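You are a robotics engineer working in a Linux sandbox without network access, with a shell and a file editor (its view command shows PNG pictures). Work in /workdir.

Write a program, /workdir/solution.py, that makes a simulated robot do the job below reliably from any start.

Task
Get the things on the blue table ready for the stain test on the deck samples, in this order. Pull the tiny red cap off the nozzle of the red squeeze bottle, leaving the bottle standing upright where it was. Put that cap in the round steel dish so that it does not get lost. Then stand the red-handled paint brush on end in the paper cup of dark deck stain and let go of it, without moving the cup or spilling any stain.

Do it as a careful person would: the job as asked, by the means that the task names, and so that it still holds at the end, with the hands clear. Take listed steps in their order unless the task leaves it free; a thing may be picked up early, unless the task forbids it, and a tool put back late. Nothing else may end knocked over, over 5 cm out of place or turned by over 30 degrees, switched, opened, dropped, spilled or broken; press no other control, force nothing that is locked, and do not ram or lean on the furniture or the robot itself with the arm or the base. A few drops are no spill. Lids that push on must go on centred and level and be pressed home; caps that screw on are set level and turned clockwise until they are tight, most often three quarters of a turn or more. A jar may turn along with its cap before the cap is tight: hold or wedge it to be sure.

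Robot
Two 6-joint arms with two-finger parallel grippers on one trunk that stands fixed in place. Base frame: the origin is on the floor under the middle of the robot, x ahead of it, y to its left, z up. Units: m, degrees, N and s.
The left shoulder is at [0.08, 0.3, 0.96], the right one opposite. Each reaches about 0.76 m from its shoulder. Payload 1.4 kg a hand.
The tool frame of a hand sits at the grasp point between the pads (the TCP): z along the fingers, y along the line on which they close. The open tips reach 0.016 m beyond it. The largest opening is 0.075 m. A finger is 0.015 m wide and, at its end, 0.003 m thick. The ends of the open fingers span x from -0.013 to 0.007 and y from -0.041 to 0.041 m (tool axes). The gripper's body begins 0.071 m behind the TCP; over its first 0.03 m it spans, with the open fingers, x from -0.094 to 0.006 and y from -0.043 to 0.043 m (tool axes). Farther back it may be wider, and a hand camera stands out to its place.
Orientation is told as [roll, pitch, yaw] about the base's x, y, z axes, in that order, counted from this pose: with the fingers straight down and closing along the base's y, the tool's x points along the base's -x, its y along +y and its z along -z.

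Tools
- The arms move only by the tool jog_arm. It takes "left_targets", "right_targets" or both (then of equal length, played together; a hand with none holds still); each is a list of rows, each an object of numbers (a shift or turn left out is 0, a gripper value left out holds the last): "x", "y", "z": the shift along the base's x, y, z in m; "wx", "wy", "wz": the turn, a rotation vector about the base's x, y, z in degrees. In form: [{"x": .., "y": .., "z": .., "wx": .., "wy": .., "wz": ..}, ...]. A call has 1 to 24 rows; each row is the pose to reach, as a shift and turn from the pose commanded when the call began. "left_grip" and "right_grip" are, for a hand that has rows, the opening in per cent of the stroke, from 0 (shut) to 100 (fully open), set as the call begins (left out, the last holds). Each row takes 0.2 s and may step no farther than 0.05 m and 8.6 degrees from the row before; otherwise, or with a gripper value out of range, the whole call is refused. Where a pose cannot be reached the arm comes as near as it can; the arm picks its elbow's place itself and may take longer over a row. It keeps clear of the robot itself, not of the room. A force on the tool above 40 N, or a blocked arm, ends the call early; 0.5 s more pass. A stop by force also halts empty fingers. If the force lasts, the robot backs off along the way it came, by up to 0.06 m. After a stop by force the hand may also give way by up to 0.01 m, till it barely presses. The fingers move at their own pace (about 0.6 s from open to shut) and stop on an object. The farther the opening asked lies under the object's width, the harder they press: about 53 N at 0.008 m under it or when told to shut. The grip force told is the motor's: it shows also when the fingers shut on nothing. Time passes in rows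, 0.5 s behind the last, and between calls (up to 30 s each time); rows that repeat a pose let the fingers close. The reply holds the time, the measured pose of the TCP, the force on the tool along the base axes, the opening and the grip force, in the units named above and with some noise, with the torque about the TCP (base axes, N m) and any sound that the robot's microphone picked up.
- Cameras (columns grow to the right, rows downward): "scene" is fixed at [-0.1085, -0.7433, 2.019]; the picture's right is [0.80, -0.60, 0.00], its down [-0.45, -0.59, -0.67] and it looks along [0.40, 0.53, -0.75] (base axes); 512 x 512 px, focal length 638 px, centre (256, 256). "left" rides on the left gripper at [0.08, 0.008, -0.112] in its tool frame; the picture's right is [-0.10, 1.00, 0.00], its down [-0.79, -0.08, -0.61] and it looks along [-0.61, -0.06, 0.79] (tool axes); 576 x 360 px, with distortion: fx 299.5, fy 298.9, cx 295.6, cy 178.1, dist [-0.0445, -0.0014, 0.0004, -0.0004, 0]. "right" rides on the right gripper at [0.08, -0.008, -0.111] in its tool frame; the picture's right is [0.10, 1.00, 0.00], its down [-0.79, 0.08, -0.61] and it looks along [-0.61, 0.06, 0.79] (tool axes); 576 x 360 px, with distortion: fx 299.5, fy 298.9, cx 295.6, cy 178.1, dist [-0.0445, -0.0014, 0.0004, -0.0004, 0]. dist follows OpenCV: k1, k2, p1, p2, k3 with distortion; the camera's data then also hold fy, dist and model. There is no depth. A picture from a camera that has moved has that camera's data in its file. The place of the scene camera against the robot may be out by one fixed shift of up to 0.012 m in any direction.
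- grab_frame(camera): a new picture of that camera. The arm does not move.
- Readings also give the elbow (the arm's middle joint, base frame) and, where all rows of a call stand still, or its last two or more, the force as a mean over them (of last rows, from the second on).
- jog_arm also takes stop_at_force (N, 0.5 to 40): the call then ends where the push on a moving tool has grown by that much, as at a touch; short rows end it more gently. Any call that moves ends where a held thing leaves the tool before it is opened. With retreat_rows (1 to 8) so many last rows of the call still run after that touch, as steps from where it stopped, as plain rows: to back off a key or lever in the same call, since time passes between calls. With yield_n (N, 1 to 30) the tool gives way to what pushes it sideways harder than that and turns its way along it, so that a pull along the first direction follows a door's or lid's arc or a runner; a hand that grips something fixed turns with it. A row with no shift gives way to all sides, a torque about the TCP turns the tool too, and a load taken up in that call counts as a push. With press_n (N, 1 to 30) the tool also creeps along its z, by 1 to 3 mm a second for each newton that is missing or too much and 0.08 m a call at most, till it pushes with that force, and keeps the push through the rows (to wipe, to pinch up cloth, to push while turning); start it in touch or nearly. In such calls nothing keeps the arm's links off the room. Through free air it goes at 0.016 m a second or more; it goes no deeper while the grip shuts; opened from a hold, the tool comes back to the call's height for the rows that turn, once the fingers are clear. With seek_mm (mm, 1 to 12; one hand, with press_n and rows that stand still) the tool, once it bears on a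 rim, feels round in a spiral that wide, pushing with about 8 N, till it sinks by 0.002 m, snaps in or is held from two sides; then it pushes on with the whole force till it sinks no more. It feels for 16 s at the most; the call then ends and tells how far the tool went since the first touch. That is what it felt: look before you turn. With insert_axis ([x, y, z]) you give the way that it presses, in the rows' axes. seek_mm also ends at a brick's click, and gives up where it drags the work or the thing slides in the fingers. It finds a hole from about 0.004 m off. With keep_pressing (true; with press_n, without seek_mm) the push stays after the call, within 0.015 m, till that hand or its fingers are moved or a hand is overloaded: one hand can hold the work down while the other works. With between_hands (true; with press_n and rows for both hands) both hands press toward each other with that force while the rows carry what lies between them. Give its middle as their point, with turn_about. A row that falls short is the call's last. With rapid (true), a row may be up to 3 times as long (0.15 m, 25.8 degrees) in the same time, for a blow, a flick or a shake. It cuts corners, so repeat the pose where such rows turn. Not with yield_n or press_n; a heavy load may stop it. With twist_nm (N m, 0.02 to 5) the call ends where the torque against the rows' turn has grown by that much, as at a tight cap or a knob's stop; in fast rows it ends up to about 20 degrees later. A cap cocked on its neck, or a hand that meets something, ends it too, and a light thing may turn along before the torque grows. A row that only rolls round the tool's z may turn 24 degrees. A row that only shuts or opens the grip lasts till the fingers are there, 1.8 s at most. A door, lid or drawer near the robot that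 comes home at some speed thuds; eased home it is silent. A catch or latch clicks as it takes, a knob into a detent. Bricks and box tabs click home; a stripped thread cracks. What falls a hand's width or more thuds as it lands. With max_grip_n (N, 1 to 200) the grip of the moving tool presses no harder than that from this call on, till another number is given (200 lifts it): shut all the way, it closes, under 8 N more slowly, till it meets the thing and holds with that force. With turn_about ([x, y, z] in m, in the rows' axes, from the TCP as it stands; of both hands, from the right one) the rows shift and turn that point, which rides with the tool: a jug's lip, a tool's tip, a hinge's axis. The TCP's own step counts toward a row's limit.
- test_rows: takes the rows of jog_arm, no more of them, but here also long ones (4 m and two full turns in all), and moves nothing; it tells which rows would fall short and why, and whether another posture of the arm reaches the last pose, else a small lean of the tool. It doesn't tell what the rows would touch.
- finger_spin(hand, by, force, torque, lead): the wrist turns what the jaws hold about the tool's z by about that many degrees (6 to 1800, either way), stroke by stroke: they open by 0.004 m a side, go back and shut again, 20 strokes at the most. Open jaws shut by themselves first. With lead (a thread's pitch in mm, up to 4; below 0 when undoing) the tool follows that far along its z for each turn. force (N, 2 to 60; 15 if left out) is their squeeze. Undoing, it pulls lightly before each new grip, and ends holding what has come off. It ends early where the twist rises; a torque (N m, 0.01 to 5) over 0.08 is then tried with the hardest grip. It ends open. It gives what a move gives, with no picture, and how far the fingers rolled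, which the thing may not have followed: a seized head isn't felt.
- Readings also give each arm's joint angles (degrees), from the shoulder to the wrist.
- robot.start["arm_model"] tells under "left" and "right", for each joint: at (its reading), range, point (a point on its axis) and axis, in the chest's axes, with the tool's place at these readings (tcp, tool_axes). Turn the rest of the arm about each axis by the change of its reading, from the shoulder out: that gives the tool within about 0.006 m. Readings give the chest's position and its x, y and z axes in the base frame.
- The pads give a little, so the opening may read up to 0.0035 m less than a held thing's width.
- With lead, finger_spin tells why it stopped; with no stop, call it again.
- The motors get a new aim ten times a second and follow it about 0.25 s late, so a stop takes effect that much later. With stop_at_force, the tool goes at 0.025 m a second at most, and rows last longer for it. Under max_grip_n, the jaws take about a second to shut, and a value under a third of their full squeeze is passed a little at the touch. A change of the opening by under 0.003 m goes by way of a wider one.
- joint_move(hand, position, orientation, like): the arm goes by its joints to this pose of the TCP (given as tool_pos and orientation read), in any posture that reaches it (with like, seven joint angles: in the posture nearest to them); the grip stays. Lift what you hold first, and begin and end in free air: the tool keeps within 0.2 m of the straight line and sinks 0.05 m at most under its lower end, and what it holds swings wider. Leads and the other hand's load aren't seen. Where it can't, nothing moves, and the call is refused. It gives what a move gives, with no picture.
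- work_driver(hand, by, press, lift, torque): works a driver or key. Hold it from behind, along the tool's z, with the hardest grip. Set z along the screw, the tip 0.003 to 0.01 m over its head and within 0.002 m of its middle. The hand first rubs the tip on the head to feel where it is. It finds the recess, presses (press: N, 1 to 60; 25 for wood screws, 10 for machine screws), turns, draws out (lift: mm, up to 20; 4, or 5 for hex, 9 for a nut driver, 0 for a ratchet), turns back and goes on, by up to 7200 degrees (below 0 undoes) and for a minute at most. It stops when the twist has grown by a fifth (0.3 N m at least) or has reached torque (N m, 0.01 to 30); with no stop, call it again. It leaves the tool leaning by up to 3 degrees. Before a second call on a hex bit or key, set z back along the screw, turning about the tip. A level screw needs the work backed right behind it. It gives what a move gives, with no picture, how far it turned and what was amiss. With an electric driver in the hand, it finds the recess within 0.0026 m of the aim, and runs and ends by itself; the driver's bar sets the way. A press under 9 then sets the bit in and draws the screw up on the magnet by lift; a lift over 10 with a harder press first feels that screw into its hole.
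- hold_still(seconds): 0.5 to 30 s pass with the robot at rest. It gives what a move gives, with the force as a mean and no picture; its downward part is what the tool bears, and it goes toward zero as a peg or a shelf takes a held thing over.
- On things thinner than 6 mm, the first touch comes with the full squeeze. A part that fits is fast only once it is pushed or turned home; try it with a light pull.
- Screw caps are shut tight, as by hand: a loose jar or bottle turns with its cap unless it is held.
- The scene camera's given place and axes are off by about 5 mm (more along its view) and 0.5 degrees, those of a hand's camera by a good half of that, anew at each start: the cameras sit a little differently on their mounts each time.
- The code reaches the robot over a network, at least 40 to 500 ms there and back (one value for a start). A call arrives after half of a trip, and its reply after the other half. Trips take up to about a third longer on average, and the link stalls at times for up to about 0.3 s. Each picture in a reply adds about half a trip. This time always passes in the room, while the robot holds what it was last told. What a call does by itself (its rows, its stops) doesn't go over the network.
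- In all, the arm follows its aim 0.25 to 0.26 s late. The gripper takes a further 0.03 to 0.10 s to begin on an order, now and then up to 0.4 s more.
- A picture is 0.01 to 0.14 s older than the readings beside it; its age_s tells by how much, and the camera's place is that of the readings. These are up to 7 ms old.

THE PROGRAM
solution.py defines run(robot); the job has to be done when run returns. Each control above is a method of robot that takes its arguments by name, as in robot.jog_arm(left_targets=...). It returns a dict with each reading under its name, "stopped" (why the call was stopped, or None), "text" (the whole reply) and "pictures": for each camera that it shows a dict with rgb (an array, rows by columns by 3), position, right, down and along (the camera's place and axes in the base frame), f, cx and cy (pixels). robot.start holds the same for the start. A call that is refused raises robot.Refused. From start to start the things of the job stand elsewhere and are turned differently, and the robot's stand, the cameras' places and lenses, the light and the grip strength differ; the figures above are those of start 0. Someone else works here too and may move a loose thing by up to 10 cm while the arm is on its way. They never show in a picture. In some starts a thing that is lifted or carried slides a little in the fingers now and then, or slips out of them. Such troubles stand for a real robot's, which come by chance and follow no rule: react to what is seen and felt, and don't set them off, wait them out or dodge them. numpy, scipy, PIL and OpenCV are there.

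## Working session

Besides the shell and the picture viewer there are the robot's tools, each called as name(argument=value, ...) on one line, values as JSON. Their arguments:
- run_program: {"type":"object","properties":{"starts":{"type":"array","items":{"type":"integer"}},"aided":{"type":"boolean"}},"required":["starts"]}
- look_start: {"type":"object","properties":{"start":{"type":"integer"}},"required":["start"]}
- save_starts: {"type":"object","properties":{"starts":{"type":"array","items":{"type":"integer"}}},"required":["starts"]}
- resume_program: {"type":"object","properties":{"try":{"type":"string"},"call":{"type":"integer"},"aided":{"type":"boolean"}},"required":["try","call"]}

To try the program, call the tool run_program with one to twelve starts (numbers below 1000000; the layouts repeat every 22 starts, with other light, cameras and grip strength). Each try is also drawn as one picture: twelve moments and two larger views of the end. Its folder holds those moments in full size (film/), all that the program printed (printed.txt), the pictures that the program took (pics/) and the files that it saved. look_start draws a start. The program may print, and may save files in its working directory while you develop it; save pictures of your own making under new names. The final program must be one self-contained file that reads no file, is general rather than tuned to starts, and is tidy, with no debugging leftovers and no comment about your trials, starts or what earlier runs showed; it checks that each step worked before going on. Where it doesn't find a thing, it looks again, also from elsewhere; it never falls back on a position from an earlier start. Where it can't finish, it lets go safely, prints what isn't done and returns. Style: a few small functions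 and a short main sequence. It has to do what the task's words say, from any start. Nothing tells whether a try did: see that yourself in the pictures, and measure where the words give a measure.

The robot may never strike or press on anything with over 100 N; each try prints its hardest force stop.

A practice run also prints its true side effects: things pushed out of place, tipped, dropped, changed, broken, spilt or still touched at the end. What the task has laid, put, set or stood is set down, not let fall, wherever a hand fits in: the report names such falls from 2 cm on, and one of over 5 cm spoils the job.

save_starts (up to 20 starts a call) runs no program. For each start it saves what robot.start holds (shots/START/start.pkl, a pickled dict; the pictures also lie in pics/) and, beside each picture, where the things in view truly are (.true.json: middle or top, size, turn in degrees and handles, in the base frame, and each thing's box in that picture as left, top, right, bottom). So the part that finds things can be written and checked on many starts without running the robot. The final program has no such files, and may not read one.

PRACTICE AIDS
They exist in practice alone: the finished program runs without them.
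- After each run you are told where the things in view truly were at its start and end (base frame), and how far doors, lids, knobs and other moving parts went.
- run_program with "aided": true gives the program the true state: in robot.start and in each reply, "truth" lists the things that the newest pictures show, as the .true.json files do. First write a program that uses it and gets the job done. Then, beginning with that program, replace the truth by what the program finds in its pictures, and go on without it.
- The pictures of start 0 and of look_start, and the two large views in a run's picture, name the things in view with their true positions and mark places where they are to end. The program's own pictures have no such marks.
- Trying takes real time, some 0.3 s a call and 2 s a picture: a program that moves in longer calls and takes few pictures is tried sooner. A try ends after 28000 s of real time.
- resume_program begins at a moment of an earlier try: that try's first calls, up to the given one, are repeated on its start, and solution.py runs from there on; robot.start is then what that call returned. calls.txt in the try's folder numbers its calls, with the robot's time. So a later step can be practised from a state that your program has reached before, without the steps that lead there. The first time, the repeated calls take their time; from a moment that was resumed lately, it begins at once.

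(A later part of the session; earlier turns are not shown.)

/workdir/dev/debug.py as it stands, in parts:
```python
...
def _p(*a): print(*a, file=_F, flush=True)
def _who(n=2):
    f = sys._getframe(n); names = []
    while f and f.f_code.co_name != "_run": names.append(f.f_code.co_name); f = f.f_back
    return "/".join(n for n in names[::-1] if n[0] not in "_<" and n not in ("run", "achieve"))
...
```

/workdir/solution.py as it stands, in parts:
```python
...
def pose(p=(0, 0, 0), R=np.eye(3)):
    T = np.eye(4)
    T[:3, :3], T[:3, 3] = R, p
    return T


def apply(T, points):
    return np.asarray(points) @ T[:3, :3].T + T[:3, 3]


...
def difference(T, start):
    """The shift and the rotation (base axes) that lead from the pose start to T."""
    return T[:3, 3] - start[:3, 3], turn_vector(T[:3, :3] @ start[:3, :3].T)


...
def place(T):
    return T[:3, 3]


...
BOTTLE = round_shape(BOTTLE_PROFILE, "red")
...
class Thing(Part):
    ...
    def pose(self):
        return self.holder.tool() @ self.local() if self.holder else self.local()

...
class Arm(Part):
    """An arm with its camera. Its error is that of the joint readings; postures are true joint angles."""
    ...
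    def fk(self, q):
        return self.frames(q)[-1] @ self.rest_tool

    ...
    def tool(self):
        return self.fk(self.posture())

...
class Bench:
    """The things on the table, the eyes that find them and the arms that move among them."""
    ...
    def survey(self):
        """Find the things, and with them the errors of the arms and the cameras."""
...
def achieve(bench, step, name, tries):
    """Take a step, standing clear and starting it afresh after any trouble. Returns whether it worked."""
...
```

run_program(starts=[145,146,147,148,149,150,151,152,153,154,155,156])

```text
start 145: the program ran to its end; ended at 162 s after 112 calls; force stops 0; side effects: none; picture: runs/055_start145/film.png
truly, at the start (base frame, m): red squeeze bottle middle [0.649, 0.181, 1.006], turned 60.0 degrees; steel parts dish middle [0.469, 0.203, 0.921], turned 161.0 degrees; paint brush middle [0.351, -0.191, 0.908], turned -85.0 degrees; cup of deck stain middle [0.505, -0.269, 0.956], turned 36.0 degrees
truly, at the end (base frame, m): red squeeze bottle middle [0.649, 0.181, 1.006], turned 60.0 degrees; steel parts dish middle [0.469, 0.203, 0.921], turned 161.0 degrees; paint brush middle [0.534, -0.267, 1.01], turned -176.0 degrees; stain cup top [0.505, -0.269, 0.905], turned 36.0 degrees; cup of deck stain middle [0.505, -0.269, 0.956], turned 36.0 degrees
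truly, parts that move: drill chuck turns from 0 (shut) to 360 (open) degrees: 0 at the start, 0 to 0 on the way, 0 at the end; drill clutch ring turns from 0 (shut) to 330 (open) degrees: 210 at the start, 210 to 210 on the way, 210 at the end; drill direction switch slides from 0 (shut) to 6 (open) mm: 0 at the start, 0 to 0 on the way, 0 at the end; drill trigger slides from 0 (shut) to 8 (open) mm: -0 at the start, -0 to -0 on the way, -0 at the end
All done.

start 146: the program ran to its end; ended at 212 s after 147 calls; force stops 0; side effects: none; picture: runs/055_start146/film.png
truly, at the start (base frame, m): red squeeze bottle middle [0.652, -0.12, 1.006], turned 26.0 degrees; nozzle cap middle [0.652, -0.12, 1.119], turned 26.0 degrees; steel parts dish middle [0.417, 0.129, 0.921], turned -141.0 degrees; paint brush middle [0.512, -0.285, 0.908], turned 24.0 degrees; cup of deck stain middle [0.582, -0.429, 0.956], turned -145.0 degrees
truly, at the end (base frame, m): red squeeze bottle middle [0.652, -0.12, 1.006], turned 26.0 degrees; steel parts dish middle [0.417, 0.129, 0.921], turned -141.0 degrees; paint brush middle [0.61, -0.436, 1.01], turned 166.0 degrees; stain cup top [0.582, -0.429, 0.905], turned -145.0 degrees
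truly, parts that move: drill direction switch slides from 0 (shut) to 6 (open) mm: 0 at the start, 0 to 0 on the way, 0 at the end; drill clutch ring turns from 0 (shut) to 330 (open) degrees: 210 at the start, 210 to 210 on the way, 210 at the end; drill trigger slides from 0 (shut) to 8 (open) mm: -0 at the start, -0 to -0 on the way, -0 at the end; drill chuck turns from 0 (shut) to 360 (open) degrees: 0 at the start, 0 to 0 on the way, 0 at the end; stain remover spray trigger turns from 0 (shut) to 20 (open) degrees: -0 at the start, -0 to -0 on the way, -0 at the end
All done.

start 147: the program ran to its end; ended at 211 s after 151 calls; force stops 0; side effects: none; picture: runs/055_start147/film.png
truly, at the start (base frame, m): red squeeze bottle middle [0.673, 0.089, 1.006], turned 10.0 degrees; nozzle cap middle [0.673, 0.089, 1.119], turned 10.0 degrees; steel parts dish middle [0.388, 0.155, 0.921], turned -145.0 degrees; paint brush middle [0.393, -0.118, 0.908], turned 70.0 degrees
truly, at the end (base frame, m): red squeeze bottle middle [0.673, 0.089, 1.006], turned 10.0 degrees; steel parts dish middle [0.388, 0.155, 0.921], turned -145.0 degrees; paint brush middle [0.659, -0.22, 1.009], turned -171.0 degrees; stain cup top [0.63, -0.225, 0.905], turned 18.0 degrees
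truly, parts that move: drill chuck turns from 0 (shut) to 360 (open) degrees: 0 at the start, 0 to 0 on the way, 0 at the end; drill clutch ring turns from 0 (shut) to 330 (open) degrees: 210 at the start, 210 to 210 on the way, 210 at the end; drill direction switch slides from 0 (shut) to 6 (open) mm: 0 at the start, 0 to 0 on the way, 0 at the end; drill trigger slides from 0 (shut) to 8 (open) mm: -0 at the start, -0 to -0 on the way, -0 at the end
Could not yet stand the brush in the cup: the brush has been moved.
All done.

start 148: the program ran to its end; ended at 142 s after 109 calls; force stops 0; side effects: none; picture: runs/055_start148/film.png
truly, at the start (base frame, m): red squeeze bottle middle [0.571, -0.044, 1.006], turned 48.0 degrees; nozzle cap middle [0.571, -0.044, 1.119], turned 48.0 degrees; steel parts dish middle [0.372, 0.109, 0.921], turned -35.0 degrees; paint brush middle [0.362, -0.164, 0.908], turned -86.0 degrees; cup of deck stain middle [0.492, -0.307, 0.956], turned -48.0 degrees
truly, at the end (base frame, m): red squeeze bottle middle [0.571, -0.044, 1.006], turned 48.0 degrees; nozzle cap middle [0.392, 0.1, 0.918], turned 62.0 degrees; steel parts dish middle [0.372, 0.109, 0.921], turned -35.0 degrees; paint brush middle [0.521, -0.308, 1.01], turned 179.0 degrees; stain cup top [0.492, -0.307, 0.905], turned -48.0 degrees; cup of deck stain middle [0.492, -0.307, 0.956], turned -48.0 degrees
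truly, parts that move: drill direction switch slides from 0 (shut) to 6 (open) mm: 0 at the start, 0 to 0 on the way, 0 at the end; drill clutch ring turns from 0 (shut) to 330 (open) degrees: 210 at the start, 210 to 210 on the way, 210 at the end; drill chuck turns from 0 (shut) to 360 (open) degrees: 0 at the start, 0 to 0 on the way, 0 at the end; drill trigger slides from 0 (shut) to 8 (open) mm: -0 at the start, -0 to -0 on the way, -0 at the end
All done.

start 149: the program ran to its end; ended at 164 s after 110 calls; force stops 0; side effects: none; picture: runs/055_start149/film.png
truly, at the start (base frame, m): red squeeze bottle middle [0.659, 0.153, 1.006], turned 84.0 degrees; nozzle cap middle [0.659, 0.153, 1.119], turned 84.0 degrees; steel parts dish middle [0.484, 0.243, 0.921], turned 171.0 degrees; paint brush middle [0.363, -0.18, 0.908], turned 73.0 degrees; cup of deck stain middle [0.598, -0.227, 0.956], turned -161.0 degrees
truly, at the end (base frame, m): red squeeze bottle middle [0.659, 0.151, 1.006], turned 85.0 degrees; steel parts dish middle [0.484, 0.243, 0.921], turned 171.0 degrees; paint brush middle [0.627, -0.221, 1.01], turned -169.0 degrees; stain cup top [0.598, -0.227, 0.905], turned -161.0 degrees
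truly, parts that move: drill chuck turns from 0 (shut) to 360 (open) degrees: 0 at the start, 0 to 0 on the way, 0 at the end; drill clutch ring turns from 0 (shut) to 330 (open) degrees: 210 at the start, 210 to 210 on the way, 210 at the end; drill direction switch slides from 0 (shut) to 6 (open) mm: 0 at the start, 0 to 0 on the way, 0 at the end; drill trigger slides from 0 (shut) to 8 (open) mm: -0 at the start, -0 to -0 on the way, -0 at the end; stain remover spray trigger turns from 0 (shut) to 20 (open) degrees: -0 at the start, -0 to -0 on the way, -0 at the end
All done.

start 150: the program ran to its end; ended at 160 s after 122 calls; force stops 0; side effects: none; picture: runs/055_start150/film.png
truly, at the start (base frame, m): red squeeze bottle middle [0.659, 0.111, 1.006], turned -74.0 degrees; nozzle cap middle [0.659, 0.111, 1.119], turned -74.0 degrees; steel parts dish middle [0.364, 0.124, 0.921], turned 97.0 degrees; paint brush middle [0.426, -0.161, 0.908], turned -163.0 degrees; stain cup top [0.641, -0.239, 0.905], turned 68.0 degrees
truly, at the end (base frame, m): red squeeze bottle middle [0.659, 0.111, 1.006], turned -74.0 degrees; nozzle cap middle [0.388, 0.113, 0.918], turned -118.0 degrees; steel parts dish middle [0.364, 0.124, 0.921], turned 97.0 degrees; paint brush middle [0.671, -0.236, 1.009], turned -175.0 degrees; stain cup top [0.641, -0.239, 0.905], turned 68.0 degrees
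truly, parts that move: drill chuck turns from 0 (shut) to 360 (open) degrees: 0 at the start, 0 to 0 on the way, 0 at the end; drill clutch ring turns from 0 (shut) to 330 (open) degrees: 210 at the start, 210 to 210 on the way, 210 at the end; drill trigger slides from 0 (shut) to 8 (open) mm: -0 at the start, -0 to -0 on the way, -0 at the end; drill direction switch slides from 0 (shut) to 6 (open) mm: 0 at the start, 0 to 0 on the way, 0 at the end; stain remover spray trigger turns from 0 (shut) to 20 (open) degrees: -0 at the start, -0 to -0 on the way, -0 at the end
All done.

start 151: the program ran to its end; ended at 239 s after 152 calls; force stops 0; side effects: none; picture: runs/055_start151/film.png
truly, at the start (base frame, m): red squeeze bottle middle [0.636, 0.189, 1.006], turned 141.0 degrees; nozzle cap middle [0.636, 0.189, 1.119], turned 141.0 degrees; steel parts dish middle [0.444, 0.233, 0.921], turned -34.0 degrees; paint brush middle [0.492, 0.008, 0.908], turned 164.0 degrees; stain cup top [0.66, -0.172, 0.905], turned -3.0 degrees
truly, at the end (base frame, m): red squeeze bottle middle [0.636, 0.189, 1.006], turned 141.0 degrees; nozzle cap middle [0.446, 0.233, 0.92], turned 18.0 degrees; steel parts dish middle [0.444, 0.233, 0.921], turned -34.0 degrees; paint brush middle [0.689, -0.166, 1.009], turned -168.0 degrees; stain cup top [0.66, -0.172, 0.905], turned -3.0 degrees
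truly, parts that move: drill chuck turns from 0 (shut) to 360 (open) degrees: 0 at the start, 0 to 0 on the way, 0 at the end; drill clutch ring turns from 0 (shut) to 330 (open) degrees: 210 at the start, 210 to 210 on the way, 210 at the end; drill direction switch slides from 0 (shut) to 6 (open) mm: 0 at the start, 0 to 0 on the way, 0 at the end; drill trigger slides from 0 (shut) to 8 (open) mm: -0 at the start, -0 to -0 on the way, -0 at the end; stain remover spray trigger turns from 0 (shut) to 20 (open) degrees: -0 at the start, -0 to -0 on the way, -0 at the end
Could not yet stand the brush in the cup: the brush has been moved.
All done.

start 152: the program ran to its end; ended at 210 s after 154 calls; force stops 0; side effects: none; picture: runs/055_start152/film.png
truly, at the start (base frame, m): red squeeze bottle middle [0.672, 0.127, 1.006], turned -27.0 degrees; nozzle cap middle [0.672, 0.127, 1.119], turned -27.0 degrees; steel parts dish middle [0.521, 0.153, 0.921], turned -101.0 degrees; paint brush middle [0.468, -0.027, 0.908], turned 176.0 degrees; stain cup top [0.542, -0.187, 0.905], turned 88.0 degrees; cup of deck stain middle [0.542, -0.187, 0.956], turned 88.0 degrees
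truly, at the end (base frame, m): red squeeze bottle middle [0.672, 0.127, 1.006], turned -26.0 degrees; nozzle cap middle [0.538, 0.146, 0.918], turned -141.0 degrees; steel parts dish middle [0.521, 0.153, 0.921], turned -101.0 degrees; paint brush middle [0.57, -0.18, 1.01], turned -166.0 degrees; stain cup top [0.542, -0.187, 0.905], turned 88.0 degrees
truly, parts that move: drill clutch ring turns from 0 (shut) to 330 (open) degrees: 210 at the start, 210 to 210 on the way, 210 at the end; drill direction switch slides from 0 (shut) to 6 (open) mm: 0 at the start, 0 to 0 on the way, 0 at the end; drill trigger slides from 0 (shut) to 8 (open) mm: -0 at the start, -0 to -0 on the way, -0 at the end; drill chuck turns from 0 (shut) to 360 (open) degrees: 0 at the start, 0 to 0 on the way, 0 at the end
All done.

start 153: the program ran to its end; ended at 184 s after 113 calls; force stops 0; side effects: none; picture: runs/055_start153/film.png
truly, at the start (base frame, m): red squeeze bottle middle [0.698, 0.02, 1.006], turned 78.0 degrees; nozzle cap middle [0.698, 0.02, 1.119], turned 78.0 degrees; steel parts dish middle [0.531, 0.13, 0.921], turned 150.0 degrees; paint brush middle [0.353, -0.2, 0.908], turned -82.0 degrees; stain cup top [0.522, -0.065, 0.905], turned 91.0 degrees; cup of deck stain middle [0.522, -0.065, 0.956], turned 91.0 degrees
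truly, at the end (base frame, m): red squeeze bottle middle [0.698, 0.02, 1.006], turned 78.0 degrees; nozzle cap middle [0.554, 0.123, 0.918], turned 70.0 degrees; steel parts dish middle [0.531, 0.13, 0.921], turned 150.0 degrees; paint brush middle [0.549, -0.052, 1.009], turned -153.0 degrees; stain cup top [0.522, -0.065, 0.905], turned 91.0 degrees
truly, parts that move: drill direction switch slides from 0 (shut) to 6 (open) mm: 0 at the start, 0 to 0 on the way, 0 at the end; drill clutch ring turns from 0 (shut) to 330 (open) degrees: 210 at the start, 210 to 210 on the way, 210 at the end; drill trigger slides from 0 (shut) to 8 (open) mm: -0 at the start, -0 to -0 on the way, -0 at the end; drill chuck turns from 0 (shut) to 360 (open) degrees: 0 at the start, 0 to 0 on the way, 0 at the end
All done.

start 154: the program ran to its end; ended at 347 s after 235 calls; force stops 0; side effects: none; picture: runs/055_start154/film.png
truly, at the start (base frame, m): red squeeze bottle middle [0.727, 0.015, 1.006], turned -180.0 degrees; nozzle cap middle [0.727, 0.015, 1.119], turned -180.0 degrees; steel parts dish middle [0.454, 0.183, 0.921], turned 121.0 degrees; paint brush middle [0.442, -0.085, 0.908], turned -28.0 degrees; stain cup top [0.634, -0.24, 0.905], turned 45.0 degrees
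truly, at the end (base frame, m): red squeeze bottle middle [0.727, 0.015, 1.006], turned 180.0 degrees; nozzle cap middle [0.319, 0.046, 0.904], turned -177.0 degrees; steel parts dish middle [0.454, 0.183, 0.921], turned 121.0 degrees; paint brush middle [0.442, -0.085, 0.908], turned -28.0 degrees
truly, parts that move: drill direction switch slides from 0 (shut) to 6 (open) mm: 0 at the start, 0 to 0 on the way, 0 at the end; drill clutch ring turns from 0 (shut) to 330 (open) degrees: 210 at the start, 210 to 210 on the way, 210 at the end; drill trigger slides from 0 (shut) to 8 (open) mm: -0 at the start, -0 to -0 on the way, -0 at the end; drill chuck turns from 0 (shut) to 360 (open) degrees: 0 at the start, 0 to 0 on the way, 0 at the end
Could not yet put the cap in the dish: the cap slipped out of the fingers.
Could not yet put the cap in the dish: the fingers missed the cap.
Could not yet put the cap in the dish: the fingers missed the cap.
Could not yet put the cap in the dish: the fingers missed the cap.
Could not yet put the cap in the dish: the fingers missed the cap.
Could not yet put the cap in the dish: the fingers missed the cap.
Not done: put the cap in the dish, stand the brush in the cup.

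start 155: the program ran to its end; ended at 295 s after 193 calls; force stops 0; side effects: none; picture: runs/055_start155/film.png
truly, at the start (base frame, m): red squeeze bottle middle [0.579, 0.17, 1.006], turned -95.0 degrees; nozzle cap middle [0.579, 0.17, 1.119], turned -95.0 degrees; steel parts dish middle [0.37, 0.238, 0.921], turned -93.0 degrees; paint brush middle [0.447, 0.004, 0.908], turned -38.0 degrees; cup of deck stain middle [0.518, -0.217, 0.956], turned -170.0 degrees
truly, at the end (base frame, m): red squeeze bottle middle [0.579, 0.169, 1.006], turned -95.0 degrees; steel parts dish middle [0.37, 0.238, 0.921], turned -93.0 degrees; paint brush middle [0.546, -0.211, 1.01], turned -167.0 degrees; stain cup top [0.518, -0.217, 0.905], turned -170.0 degrees
truly, parts that move: drill chuck turns from 0 (shut) to 360 (open) degrees: 0 at the start, 0 to 0 on the way, 0 at the end; drill clutch ring turns from 0 (shut) to 330 (open) degrees: 210 at the start, 210 to 210 on the way, 210 at the end; drill direction switch slides from 0 (shut) to 6 (open) mm: 0 at the start, 0 to 0 on the way, 0 at the end; drill trigger slides from 0 (shut) to 8 (open) mm: -0 at the start, -0 to -0 on the way, -0 at the end
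Could not yet stand the brush in the cup: the brush has been moved.
Could not yet stand the brush in the cup: the brush slipped out of the fingers.
Could not yet stand the brush in the cup: the brush slipped out of the fingers.
All done.

start 156: the program ran to its end; ended at 205 s after 147 calls; force stops 0; side effects: none; picture: runs/055_start156/film.png
truly, at the start (base frame, m): red squeeze bottle middle [0.788, 0.303, 1.006], turned 23.0 degrees; nozzle cap middle [0.788, 0.303, 1.119], turned 23.0 degrees; steel parts dish middle [0.451, 0.174, 0.921], turned -96.0 degrees; paint brush middle [0.448, -0.069, 0.908], turned -129.0 degrees; stain cup top [0.647, -0.199, 0.905], turned -50.0 degrees; cup of deck stain middle [0.647, -0.199, 0.956], turned -50.0 degrees
truly, at the end (base frame, m): red squeeze bottle middle [0.788, 0.303, 1.006], turned 23.0 degrees; nozzle cap middle [0.447, 0.175, 0.918], turned 93.0 degrees; steel parts dish middle [0.451, 0.174, 0.921], turned -96.0 degrees; paint brush middle [0.676, -0.192, 1.009], turned -167.0 degrees; stain cup top [0.647, -0.199, 0.905], turned -50.0 degrees
truly, parts that move: drill chuck turns from 0 (shut) to 360 (open) degrees: 0 at the start, 0 to 0 on the way, 0 at the end; drill clutch ring turns from 0 (shut) to 330 (open) degrees: 210 at the start, 210 to 210 on the way, 210 at the end; drill direction switch slides from 0 (shut) to 6 (open) mm: 0 at the start, 0 to 0 on the way, 0 at the end; stain remover spray trigger turns from 0 (shut) to 20 (open) degrees: -0 at the start, -0 to -0 on the way, -0 at the end
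Could not yet pull the cap off the bottle: the cap did not come off.
All done.
```

View /workdir/runs/055_start154/film.png

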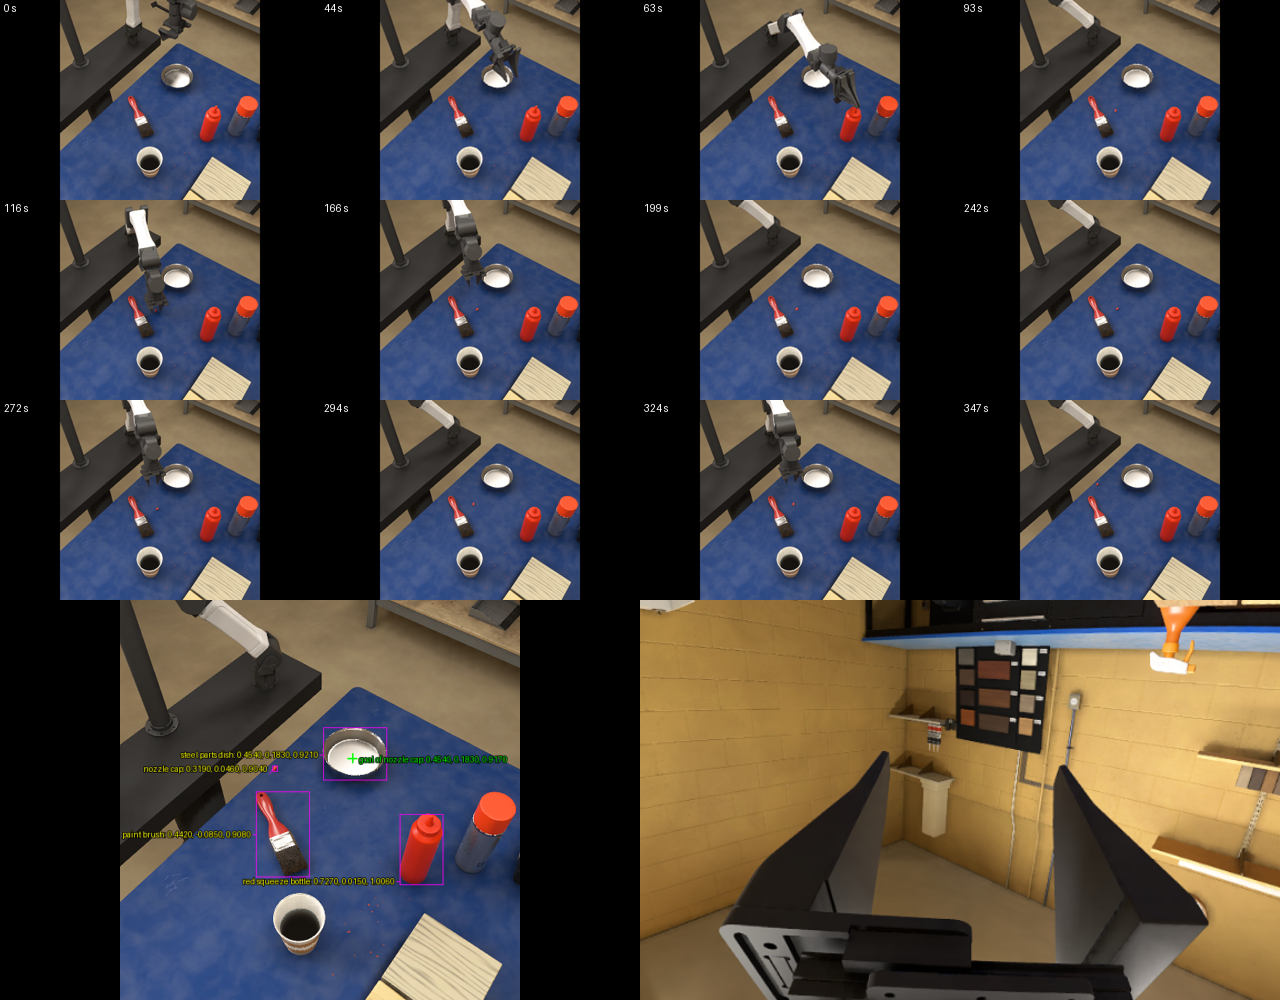

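```bash
cd /workdir && cut -c1-220 runs/055_start154/calls.txt | sed -n 1,140p; ls runs/055_start154/pics | grep png | tr '\n' ' '
```

```text
1 3.4 s jog_arm
2 7.0 s jog_arm
3 7.1 s grab_frame
4 10.4 s jog_arm
5 10.6 s grab_frame
6 10.8 s grab_frame
7 12.7 s jog_arm
8 12.8 s grab_frame
9 15.1 s jog_arm
10 15.2 s grab_frame
11 18.9 s jog_arm
12 22.2 s jog_arm
13 22.3 s grab_frame
14 22.5 s grab_frame
15 24.4 s jog_arm
16 24.5 s grab_frame
17 26.8 s jog_arm
18 26.9 s grab_frame
19 30.6 s jog_arm
20 36.2 s grab_frame
21 39.4 s jog_arm
22 44.0 s jog_arm
23 44.1 s grab_frame
24 44.3 s grab_frame
25 46.3 s jog_arm
26 46.4 s grab_frame
27 46.6 s grab_frame
28 48.6 s jog_arm
29 48.7 s grab_frame
30 48.9 s grab_frame
31 50.3 s jog_arm
32 51.1 s jog_arm
33 51.2 s grab_frame
34 51.4 s grab_frame
35 52.4 s jog_arm
36 53.2 s jog_arm
37 54.0 s jog_arm
38 54.9 s jog_arm
39 55.7 s jog_arm
40 56.5 s jog_arm
41 57.3 s jog_arm
42 58.1 s jog_arm
43 63.0 s jog_arm
44 63.1 s grab_frame
45 64.4 s jog_arm
46 64.5 s grab_frame
47 66.2 s jog_arm
48 67.2 s jog_arm
49 68.3 s jog_arm
50 69.6 s jog_arm
51 72.6 s jog_arm
52 72.7 s grab_frame
53 72.9 s grab_frame
54 73.1 s grab_frame
55 75.3 s jog_arm
56 77.1 s jog_arm
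57 81.5 s jog_arm
58 81.7 s grab_frame
59 81.9 s grab_frame
60 85.2 s jog_arm
61 85.3 s grab_frame
62 87.2 s jog_arm
63 87.3 s grab_frame
64 89.6 s jog_arm
65 89.8 s grab_frame
66 93.5 s jog_arm
67 96.7 s jog_arm
68 96.8 s grab_frame
69 98.7 s jog_arm
70 98.8 s grab_frame
71 101.1 s jog_arm
72 101.2 s grab_frame
73 104.9 s jog_arm
74 107.4 s jog_arm
75 112.0 s jog_arm
76 112.1 s grab_frame
77 112.3 s grab_frame
78 114.2 s jog_arm
79 114.3 s grab_frame
80 114.5 s grab_frame
81 115.8 s jog_arm
82 115.9 s grab_frame
83 116.1 s grab_frame
84 117.2 s jog_arm
85 118.0 s jog_arm
86 118.8 s jog_arm
87 119.6 s jog_arm
88 120.4 s jog_arm
89 121.3 s jog_arm
90 125.3 s jog_arm
91 126.9 s jog_arm
92 129.3 s jog_arm
93 134.8 s jog_arm
94 134.9 s grab_frame
95 135.1 s grab_frame
96 138.4 s jog_arm
97 138.6 s grab_frame
98 140.4 s jog_arm
99 140.6 s grab_frame
100 142.9 s jog_arm
101 143.0 s grab_frame
102 146.7 s jog_arm
103 149.9 s jog_arm
104 150.0 s grab_frame
105 151.9 s jog_arm
106 152.0 s grab_frame
107 154.3 s jog_arm
108 154.4 s grab_frame
109 158.1 s jog_arm
110 160.6 s jog_arm
111 165.4 s jog_arm
112 165.5 s grab_frame
113 165.7 s grab_frame
114 167.5 s jog_arm
115 167.7 s grab_frame
116 167.8 s grab_frame
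117 169.1 s jog_arm
118 169.2 s grab_frame
119 169.4 s grab_frame
120 170.5 s jog_arm
121 171.4 s jog_arm
122 172.2 s jog_arm
123 173.1 s jog_arm
124 173.9 s jog_arm
125 178.1 s jog_arm
126 179.9 s jog_arm
127 182.4 s jog_arm
128 187.6 s jog_arm
129 187.7 s grab_frame
130 188.0 s grab_frame
131 191.2 s jog_arm
132 191.4 s grab_frame
133 193.3 s jog_arm
134 193.4 s grab_frame
135 195.7 s jog_arm
136 195.8 s grab_frame
137 199.5 s jog_arm
138 202.7 s jog_arm
139 202.8 s grab_frame
140 204.7 s jog_arm
000_left.png 000_right.png 000_scene.png 004_scene.png 006_left.png 007_left.png 010_left.png 012_left.png 016_right.png 017_right.png 020_right.png 022_right.png 025_scene.png 029_left.png 030_scene.png 032_left.png 033_scene.png 035_left.png 036_scene.png 039_left.png 040_scene.png 052_left.png 054_left.png 061_left.png 062_scene.png 063_scene.png 068_scene.png 069_scene.png 071_left.png 074_left.png 076_left.png 080_right.png 083_right.png 085_right.png 091_left.png 092_scene.png 094_left.png 095_scene.png 097_left.png 098_scene.png 111_scene.png 112_scene.png 114_left.png 116_left.png 119_left.png 122_right.png 125_right.png 127_right.png 132_left.png 133_scene.png 135_left.png 136_scene.png 138_left.png 139_scene.png 150_scene.png 151_scene.png 153_left.png 155_left.png 157_left.png 161_right.png 163_right.png 165_right.png 170_left.png 171_scene.png 173_left.png 174_scene.png 176_left.png 177_scene.png 189_scene.png 190_scene.png 192_left.png 194_left.png 196_left.png 200_right.png 202_right.png 204_right.png 209_left.png 210_scene.png 212_left.png 213_scene.png 215_left.png 216_scene.png 227_scene.png 228_scene.png 230_left.png 232_left.png 234_left.png 237_right.png 240_right.png 242_right.png 246_left.png 247_scene.png 249_left.png 250_scene.png 252_left.png 253_scene.png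 
```

```bash
cd /workdir && python3 - <<'E'
import cv2,numpy as np
d='runs/055_start154/pics/'
n=['091','094','097','132','135','138','170','173','176','209','212','215','246','249','252']
t=[]
for k in n:
    im=cv2.imread(d+k+'_left.png')[40:290,120:470].copy(); cv2.putText(im,k,(3,16),0,.6,(0,255,255),2); t.append(im)
cv2.imwrite('dev/s.png',np.vstack([np.hstack(t[i:i+3]) for i in range(0,15,3)]))
E
cat dev/hook_drop.py; cat dev/build.sh; ls src dev
```

```text
_jog, _dropped = Arm.jog, []
def jog(s, poses, **k):
    who = _who()
    if s.load and s.load.name == "cap" and who.startswith("put_cap_in_dish/travel") and not _dropped:
        _dropped.append(1)
        for g in (30, 0): s.read(s.robot.jog_arm(**{s.side + "_targets": [{}] * 4, s.side + "_grip": g}))
        print("practice drop at", place(s.tool()).round(3))
        return _jog(s, [s.fk(s.angles)])
    return _jog(s, poses, **k)
Arm.jog = jog
_watch = Bench.watch
def watch(b, thing, arm, **k):
    if thing is b.cup: raise Trouble("practice: cup not seen")
    return _watch(b, thing, arm, **k)
Bench.watch = watch
cd /workdir; cat src/*.py > solution.py; [ "$1" = final ] || cat dev/debug.py >> solution.py; python3 -m py_compile solution.py; wc -l solution.py
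dev:
band.py
build.sh
cam.py
check.py
debug.py
dip.py
dishes.json
e1.py
e10.py
e11.py
e2.py
e3.py
e4.py
e5.py
e6.py
e7.py
e8.py
e9.py
ed.py
exp_lib.py
hook_drop.py
kin.py
lead.py
load.py
ls.py
m0.jpg
m1.jpg
m2.jpg
m3.jpg
m4.jpg
mk.sh
play.py
probe_pull.py
s.jpg
s.png
shares.py
sheet.py
steps.py
sum.py
t1.py
t10.py
t11.py
t12.py
t13.py
t14.py
t15.py
t16.py
t2.py
t3.py
t4.py
t5.py
t6.py
t7.py
t8.py
t9.py
tmove.py
tplan.py
tsim.py

src:
a_geom.py
b_shapes.py
c_vision.py
d_robot.py
e_bench.py
f_plans.py
g_steps.py
```

View /workdir/dev/s.png

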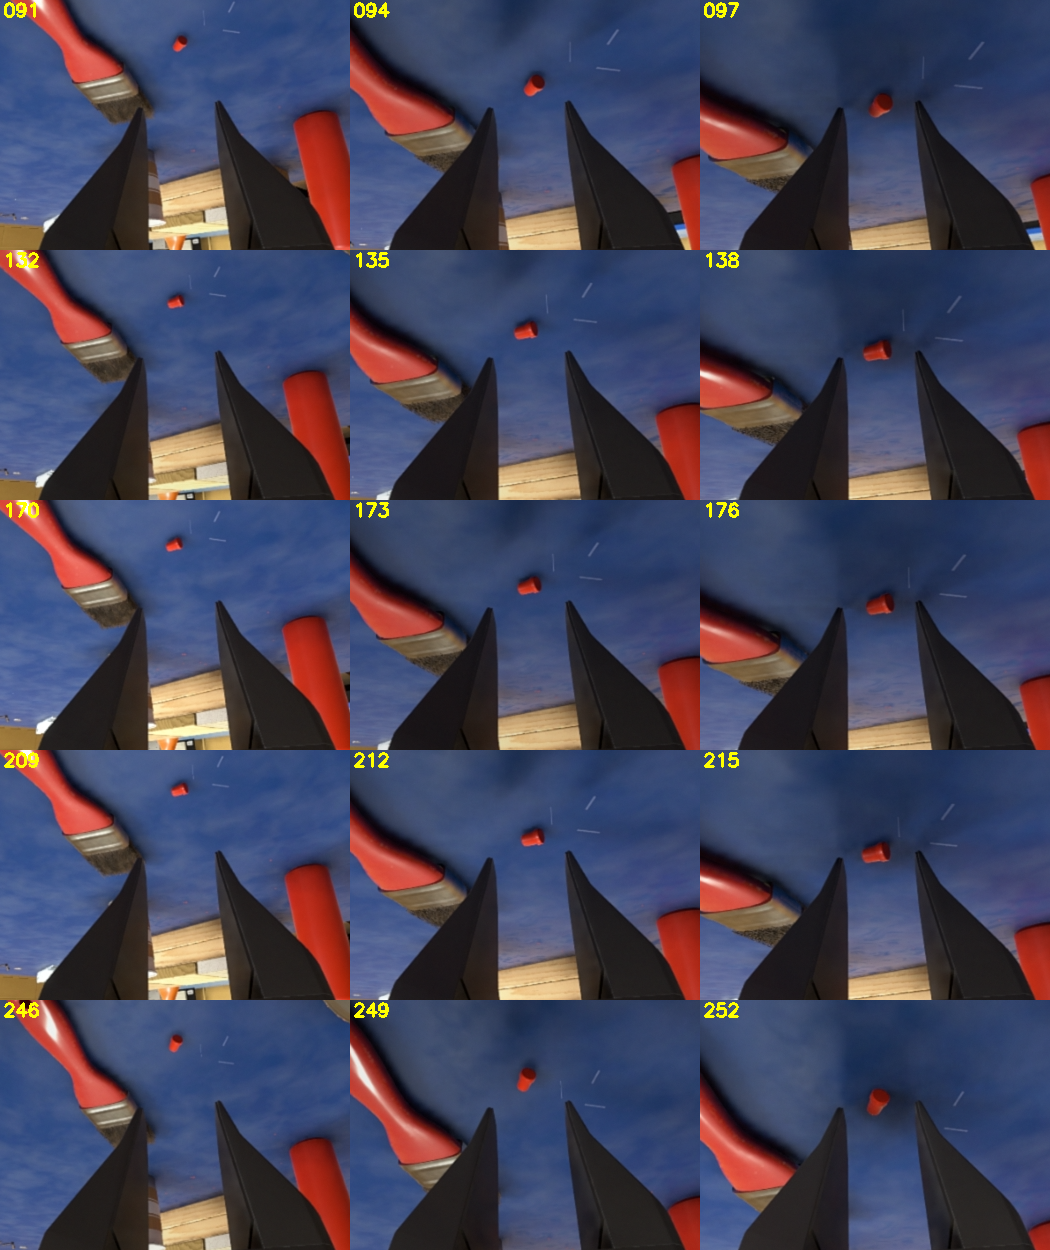

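```bash
cd /workdir && cat dev/debug.py; cat dev/probe_pull.py; cat dev/ed.py
```

```text
import pickle, sys, traceback
np.set_printoptions(precision=2, suppress=True, linewidth=200)
_LOG = []
_F = open("trace.txt", "w")
def _p(*a): print(*a, file=_F, flush=True)
def _who(n=2):
    f = sys._getframe(n); names = []
    while f and f.f_code.co_name != "_run": names.append(f.f_code.co_name); f = f.f_back
    return "/".join(n for n in names[::-1] if n[0] not in "_<" and n not in ("run", "achieve"))
def _bare(r): return dict(r, pictures={c: {a: b for a, b in p.items() if a != "rgb"} for c, p in r.get("pictures", {}).items()})
class _Proxy:
    def __init__(s, r): s.r, s.start, s.Refused, s.n, s.last = r, r.start, r.Refused, 0, r.start; _LOG.append(("start", {}, _bare(r.start)))
    def __getattr__(s, name):
        def call(**k):
            r = getattr(s.r, name)(**k); s.n += 1; _LOG.append((name, k, _bare(r)))
            if "clock" in r: s.last = r
            odd = {a: b for a, b in r.items() if a in ("heard", "stopped") and b or "reach" in a}
            if odd: _p(s.n, "!!", _who(), odd)
            return r
        return call
_fit, _move, _grip, _run, _init = fit, Arm.move, Arm.grip, run, Trouble.__init__
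def fit(views, things, parts, slack=12):
    m0 = [t.middle() for t in things]
    r = _fit(views, things, parts, slack)
    _p(_R.n, _who(), [t.name for t in things], r.round(2).tolist(), "d", [((t.middle() - m) * 1000).round(1).tolist() for t, m in zip(things, m0)],
       *[(p.error / DEG).round(1) for p in parts if isinstance(p, Arm)], *[(p.error[:3] * 1000).round(1) for p in parts if type(p) in (Part, SceneCamera)],
       *[t.middle().round(4).tolist() for t in things if len(views) > 3], *[((p.error[:3]*1000).round(1), (p.error[3:]/DEG).round(1)) for p in things if p.holder and p.name != "finger"])
    return r
def move(s, T, *a, **k):
    n = _R.n; _move(s, T, *a, **k)
    _p(_R.n, _who().replace("achieve/", ""), s.side, "calls", _R.n - n, "miss", ((place(s.tool()) - place(T)) * 1000).round(1), (turn_vector(s.tool()[:3, :3] @ T[:3, :3].T) / DEG).round(1), "F", _R.last[s.side + "_force"], "t", _R.last["clock"], "w", s.width)
def grip(s, w, *a, **k):
    _grip(s, w, *a, **k); _p(_R.n, _who(), s.side, "grip", w, s.width, _R.last[s.side + "_grip_force"])
_bic, _rs = brush_in_cup, red_specks
def brush_in_cup(b, v):
    r = _bic(b, v); _p(_R.n, "brush_in_cup", r); return r
_con = cap_on_nozzle
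def cap_on_nozzle(b, v):
    r = _con(b, v); _p(_R.n, "cap_on_nozzle", r); return r
def red_specks(v, h):
    r = _rs(v, h); _p(_R.n, "specks", [(a.round(4).tolist(), round(float(b), 2)) for a, b in r]); return r
_nh, _relax, _settle = nozzle_height, Arm.relax, Arm.settle
def nozzle_height(b, a):
    r = _nh(b, a); _p(_R.n, "nozzle_height", round(r * 1000, 1), "z", round(place(a.tool())[2] * 1000, 1)); return r
def relax(s):
    d = difference(s.command, s.fk(s.angles)); T = s.tool(); _relax(s)
    _p(_R.n, _who(), "relax lead", (d[0] * 1000).round(1), (d[1] / DEG).round(1), "moved", (difference(s.tool(), T)[0] * 1000).round(1))
def settle(s, T, *a, **k):
    n = _R.n; _settle(s, T, *a, **k)
    if k: _p(_R.n, _who(), s.side, "calls", _R.n - n, "miss", ((place(s.tool()) - place(T)) * 1000).round(1))
Arm.relax, Arm.settle = relax, settle
def _trouble(s, *a):
    _init(s, *a); _p(_R.n, "TROUBLE", _who(), *a); print("at call", _R.n, end=": ")
Arm.move, Arm.grip, Trouble.__init__ = move, grip, _trouble
def run(robot):
    global _R
    _R = _Proxy(robot)
    try: _run(_R)
    except Exception: traceback.print_exc(file=sys.stdout, limit=-4)
    finally:
        if type(robot).__name__ != "Replay": pickle.dump(_LOG, open("log.pkl", "wb"))

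def run(robot):
    np.set_printoptions(precision=1, suppress=True, linewidth=200)
    s = robot.start
    side = min(("left", "right"), key=lambda k: s[k + "_grip_width"])
    robot.start = dict(s, pictures=robot.grab_frame(camera=side)["pictures"])
    arm = Arm(robot, side)
    start = arm.tool()
    for step in STEPS:
        risen = (place(arm.tool()) - place(start))[2]
        if risen < 0.006 and not arm.heard.endswith("snap"):
            pivots, axes = arm.joints(arm.frames(arm.posture()))
            lever = np.cross(axes, place(arm.tool()) - pivots)[:, 2]
            try:
                arm.follow([arm.posture() + step * lever / (lever @ lever)], 0.01)
            except Trouble as t:
                print(t); break
            d = difference(arm.tool(), start); l = difference(arm.command, arm.tool())
            print("moved", d[0] * 1000, d[1] / DEG, "lead", l[0] * 1000, l[1] / DEG, arm.heard, arm.width)
    robot.grab_frame(camera=side)
def sub(f,*pairs):
    p='/workdir/src/'+f if not f.startswith('dev') else '/workdir/'+f
    s=open(p).read()
    for a,b in zip(pairs[::2],pairs[1::2]):
        assert a in s,(f,a)
        s=s.replace(a,b)
    open(p,'w').write(s)
def between(f,a,b,new):
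    p='/workdir/src/'+f; s=open(p).read(); i=s.index(a); j=s.index(b,i) if b else len(s)
    open(p,'w').write(s[:i]+new+s[j:])
```

```bash
cd /workdir && cat > dev/hook_pinch.py <<'E'

_grip2 = Arm.grip
def grip(s, w, *a, **k):
    spy = w == 0 and "recover_cap" in _who()
    if spy:
        s.robot.grab_frame(camera=s.side); _p(_R.n, "BEFORE tip", (apply(s.tool(), [0, 0, 0.016]) * 1000).round(1), "cap", (place(_B[0].cap.pose()) * 1000).round(1), "lead", (difference(s.command, s.fk(s.angles))[0] * 1000).round(1), "R", s.tool()[:3, 2].round(2))
    _grip2(s, w, *a, **k)
    if spy:
        s.robot.grab_frame(camera=s.side); _p(_R.n, "AFTER tip", (apply(s.tool(), [0, 0, 0.016]) * 1000).round(1), "w", s.width)
Arm.grip = grip
_B, _binit = [], Bench.__init__
def _bi(b, r): _binit(b, r); _B.append(b)
Bench.__init__ = _bi
def stand_brush(b): pass
E
sh dev/build.sh; cat dev/hook_pinch.py >> solution.py
```

```text
1268 solution.py
```

run_program(starts=[154], aided=true)

```text
start 154: the program ran to its end; ended at 91 s after 65 calls; force stops 0; side effects: none; picture: runs/056_start154/film.png
truly, at the start (base frame, m): red squeeze bottle middle [0.727, 0.015, 1.006], turned -180.0 degrees; nozzle cap middle [0.727, 0.015, 1.119], turned -180.0 degrees; steel parts dish middle [0.454, 0.183, 0.921], turned 121.0 degrees; paint brush middle [0.442, -0.085, 0.908], turned -28.0 degrees; stain cup top [0.634, -0.24, 0.905], turned 45.0 degrees
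truly, at the end (base frame, m): red squeeze bottle middle [0.727, 0.015, 1.006], turned 180.0 degrees; nozzle cap middle [0.435, 0.191, 0.918], turned -94.0 degrees; steel parts dish middle [0.454, 0.183, 0.921], turned 121.0 degrees; paint brush middle [0.442, -0.085, 0.908], turned -28.0 degrees; stain cup top [0.634, -0.24, 0.905], turned 45.0 degrees
truly, parts that move: drill direction switch slides from 0 (shut) to 6 (open) mm: 0 at the start, 0 to 0 on the way, 0 at the end; drill clutch ring turns from 0 (shut) to 330 (open) degrees: 210 at the start, 210 to 210 on the way, 210 at the end; drill trigger slides from 0 (shut) to 8 (open) mm: -0 at the start, -0 to -0 on the way, -0 at the end; drill chuck turns from 0 (shut) to 360 (open) degrees: 0 at the start, 0 to 0 on the way, 0 at the end
All done.
```

```bash
cd /workdir && cat > dev/hook_resume_cap.py <<'E'

def _run(robot):
    pics = {side: robot.grab_frame(camera=side)["pictures"][side] for side in ("left", "right")}
    robot.start = dict(robot.start, pictures=pics)
    bench = Bench(robot); bench.bottle.shape = BOTTLE
    bench.survey()
    print(achieve(bench, put_cap_in_dish, "put", 3))
E
sh dev/build.sh; cat dev/hook_pinch.py dev/hook_resume_cap.py >> solution.py
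```

```text
1268 solution.py
```

resume_program(try="055_start154", call=73)

```text
start 154: the program ran to its end; ended at 300 s after 136 calls; force stops 0; side effects: ketchup/cap was dropped, not set down; nozzle cap was let fall 19 cm into its place; picture: runs/057_start154/film.png
truly, at the start (base frame, m): red squeeze bottle middle [0.727, 0.015, 1.006], turned -180.0 degrees; nozzle cap middle [0.727, 0.015, 1.119], turned -180.0 degrees; steel parts dish middle [0.454, 0.183, 0.921], turned 121.0 degrees; paint brush middle [0.442, -0.085, 0.908], turned -28.0 degrees; stain cup top [0.634, -0.24, 0.905], turned 45.0 degrees
truly, at the end (base frame, m): red squeeze bottle middle [0.727, 0.015, 1.006], turned 180.0 degrees; nozzle cap middle [0.483, -0.018, 0.904], turned 38.0 degrees; steel parts dish middle [0.454, 0.183, 0.921], turned 121.0 degrees; paint brush middle [0.442, -0.085, 0.908], turned -28.0 degrees; cup of deck stain middle [0.634, -0.24, 0.956], turned 45.0 degrees; spray paint can middle [0.808, 0.112, 0.991], turned -165.0 degrees; red can cap middle [0.808, 0.112, 1.082], turned -165.0 degrees; plastic deck sample middle [0.877, -0.162, 0.988], turned -89.0 degrees
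at call 57: Could not yet put: the fingers missed the cap.
at call 97: Could not yet put: the fingers missed the cap.
at call 136: Could not yet put: the fingers missed the cap.
False
```

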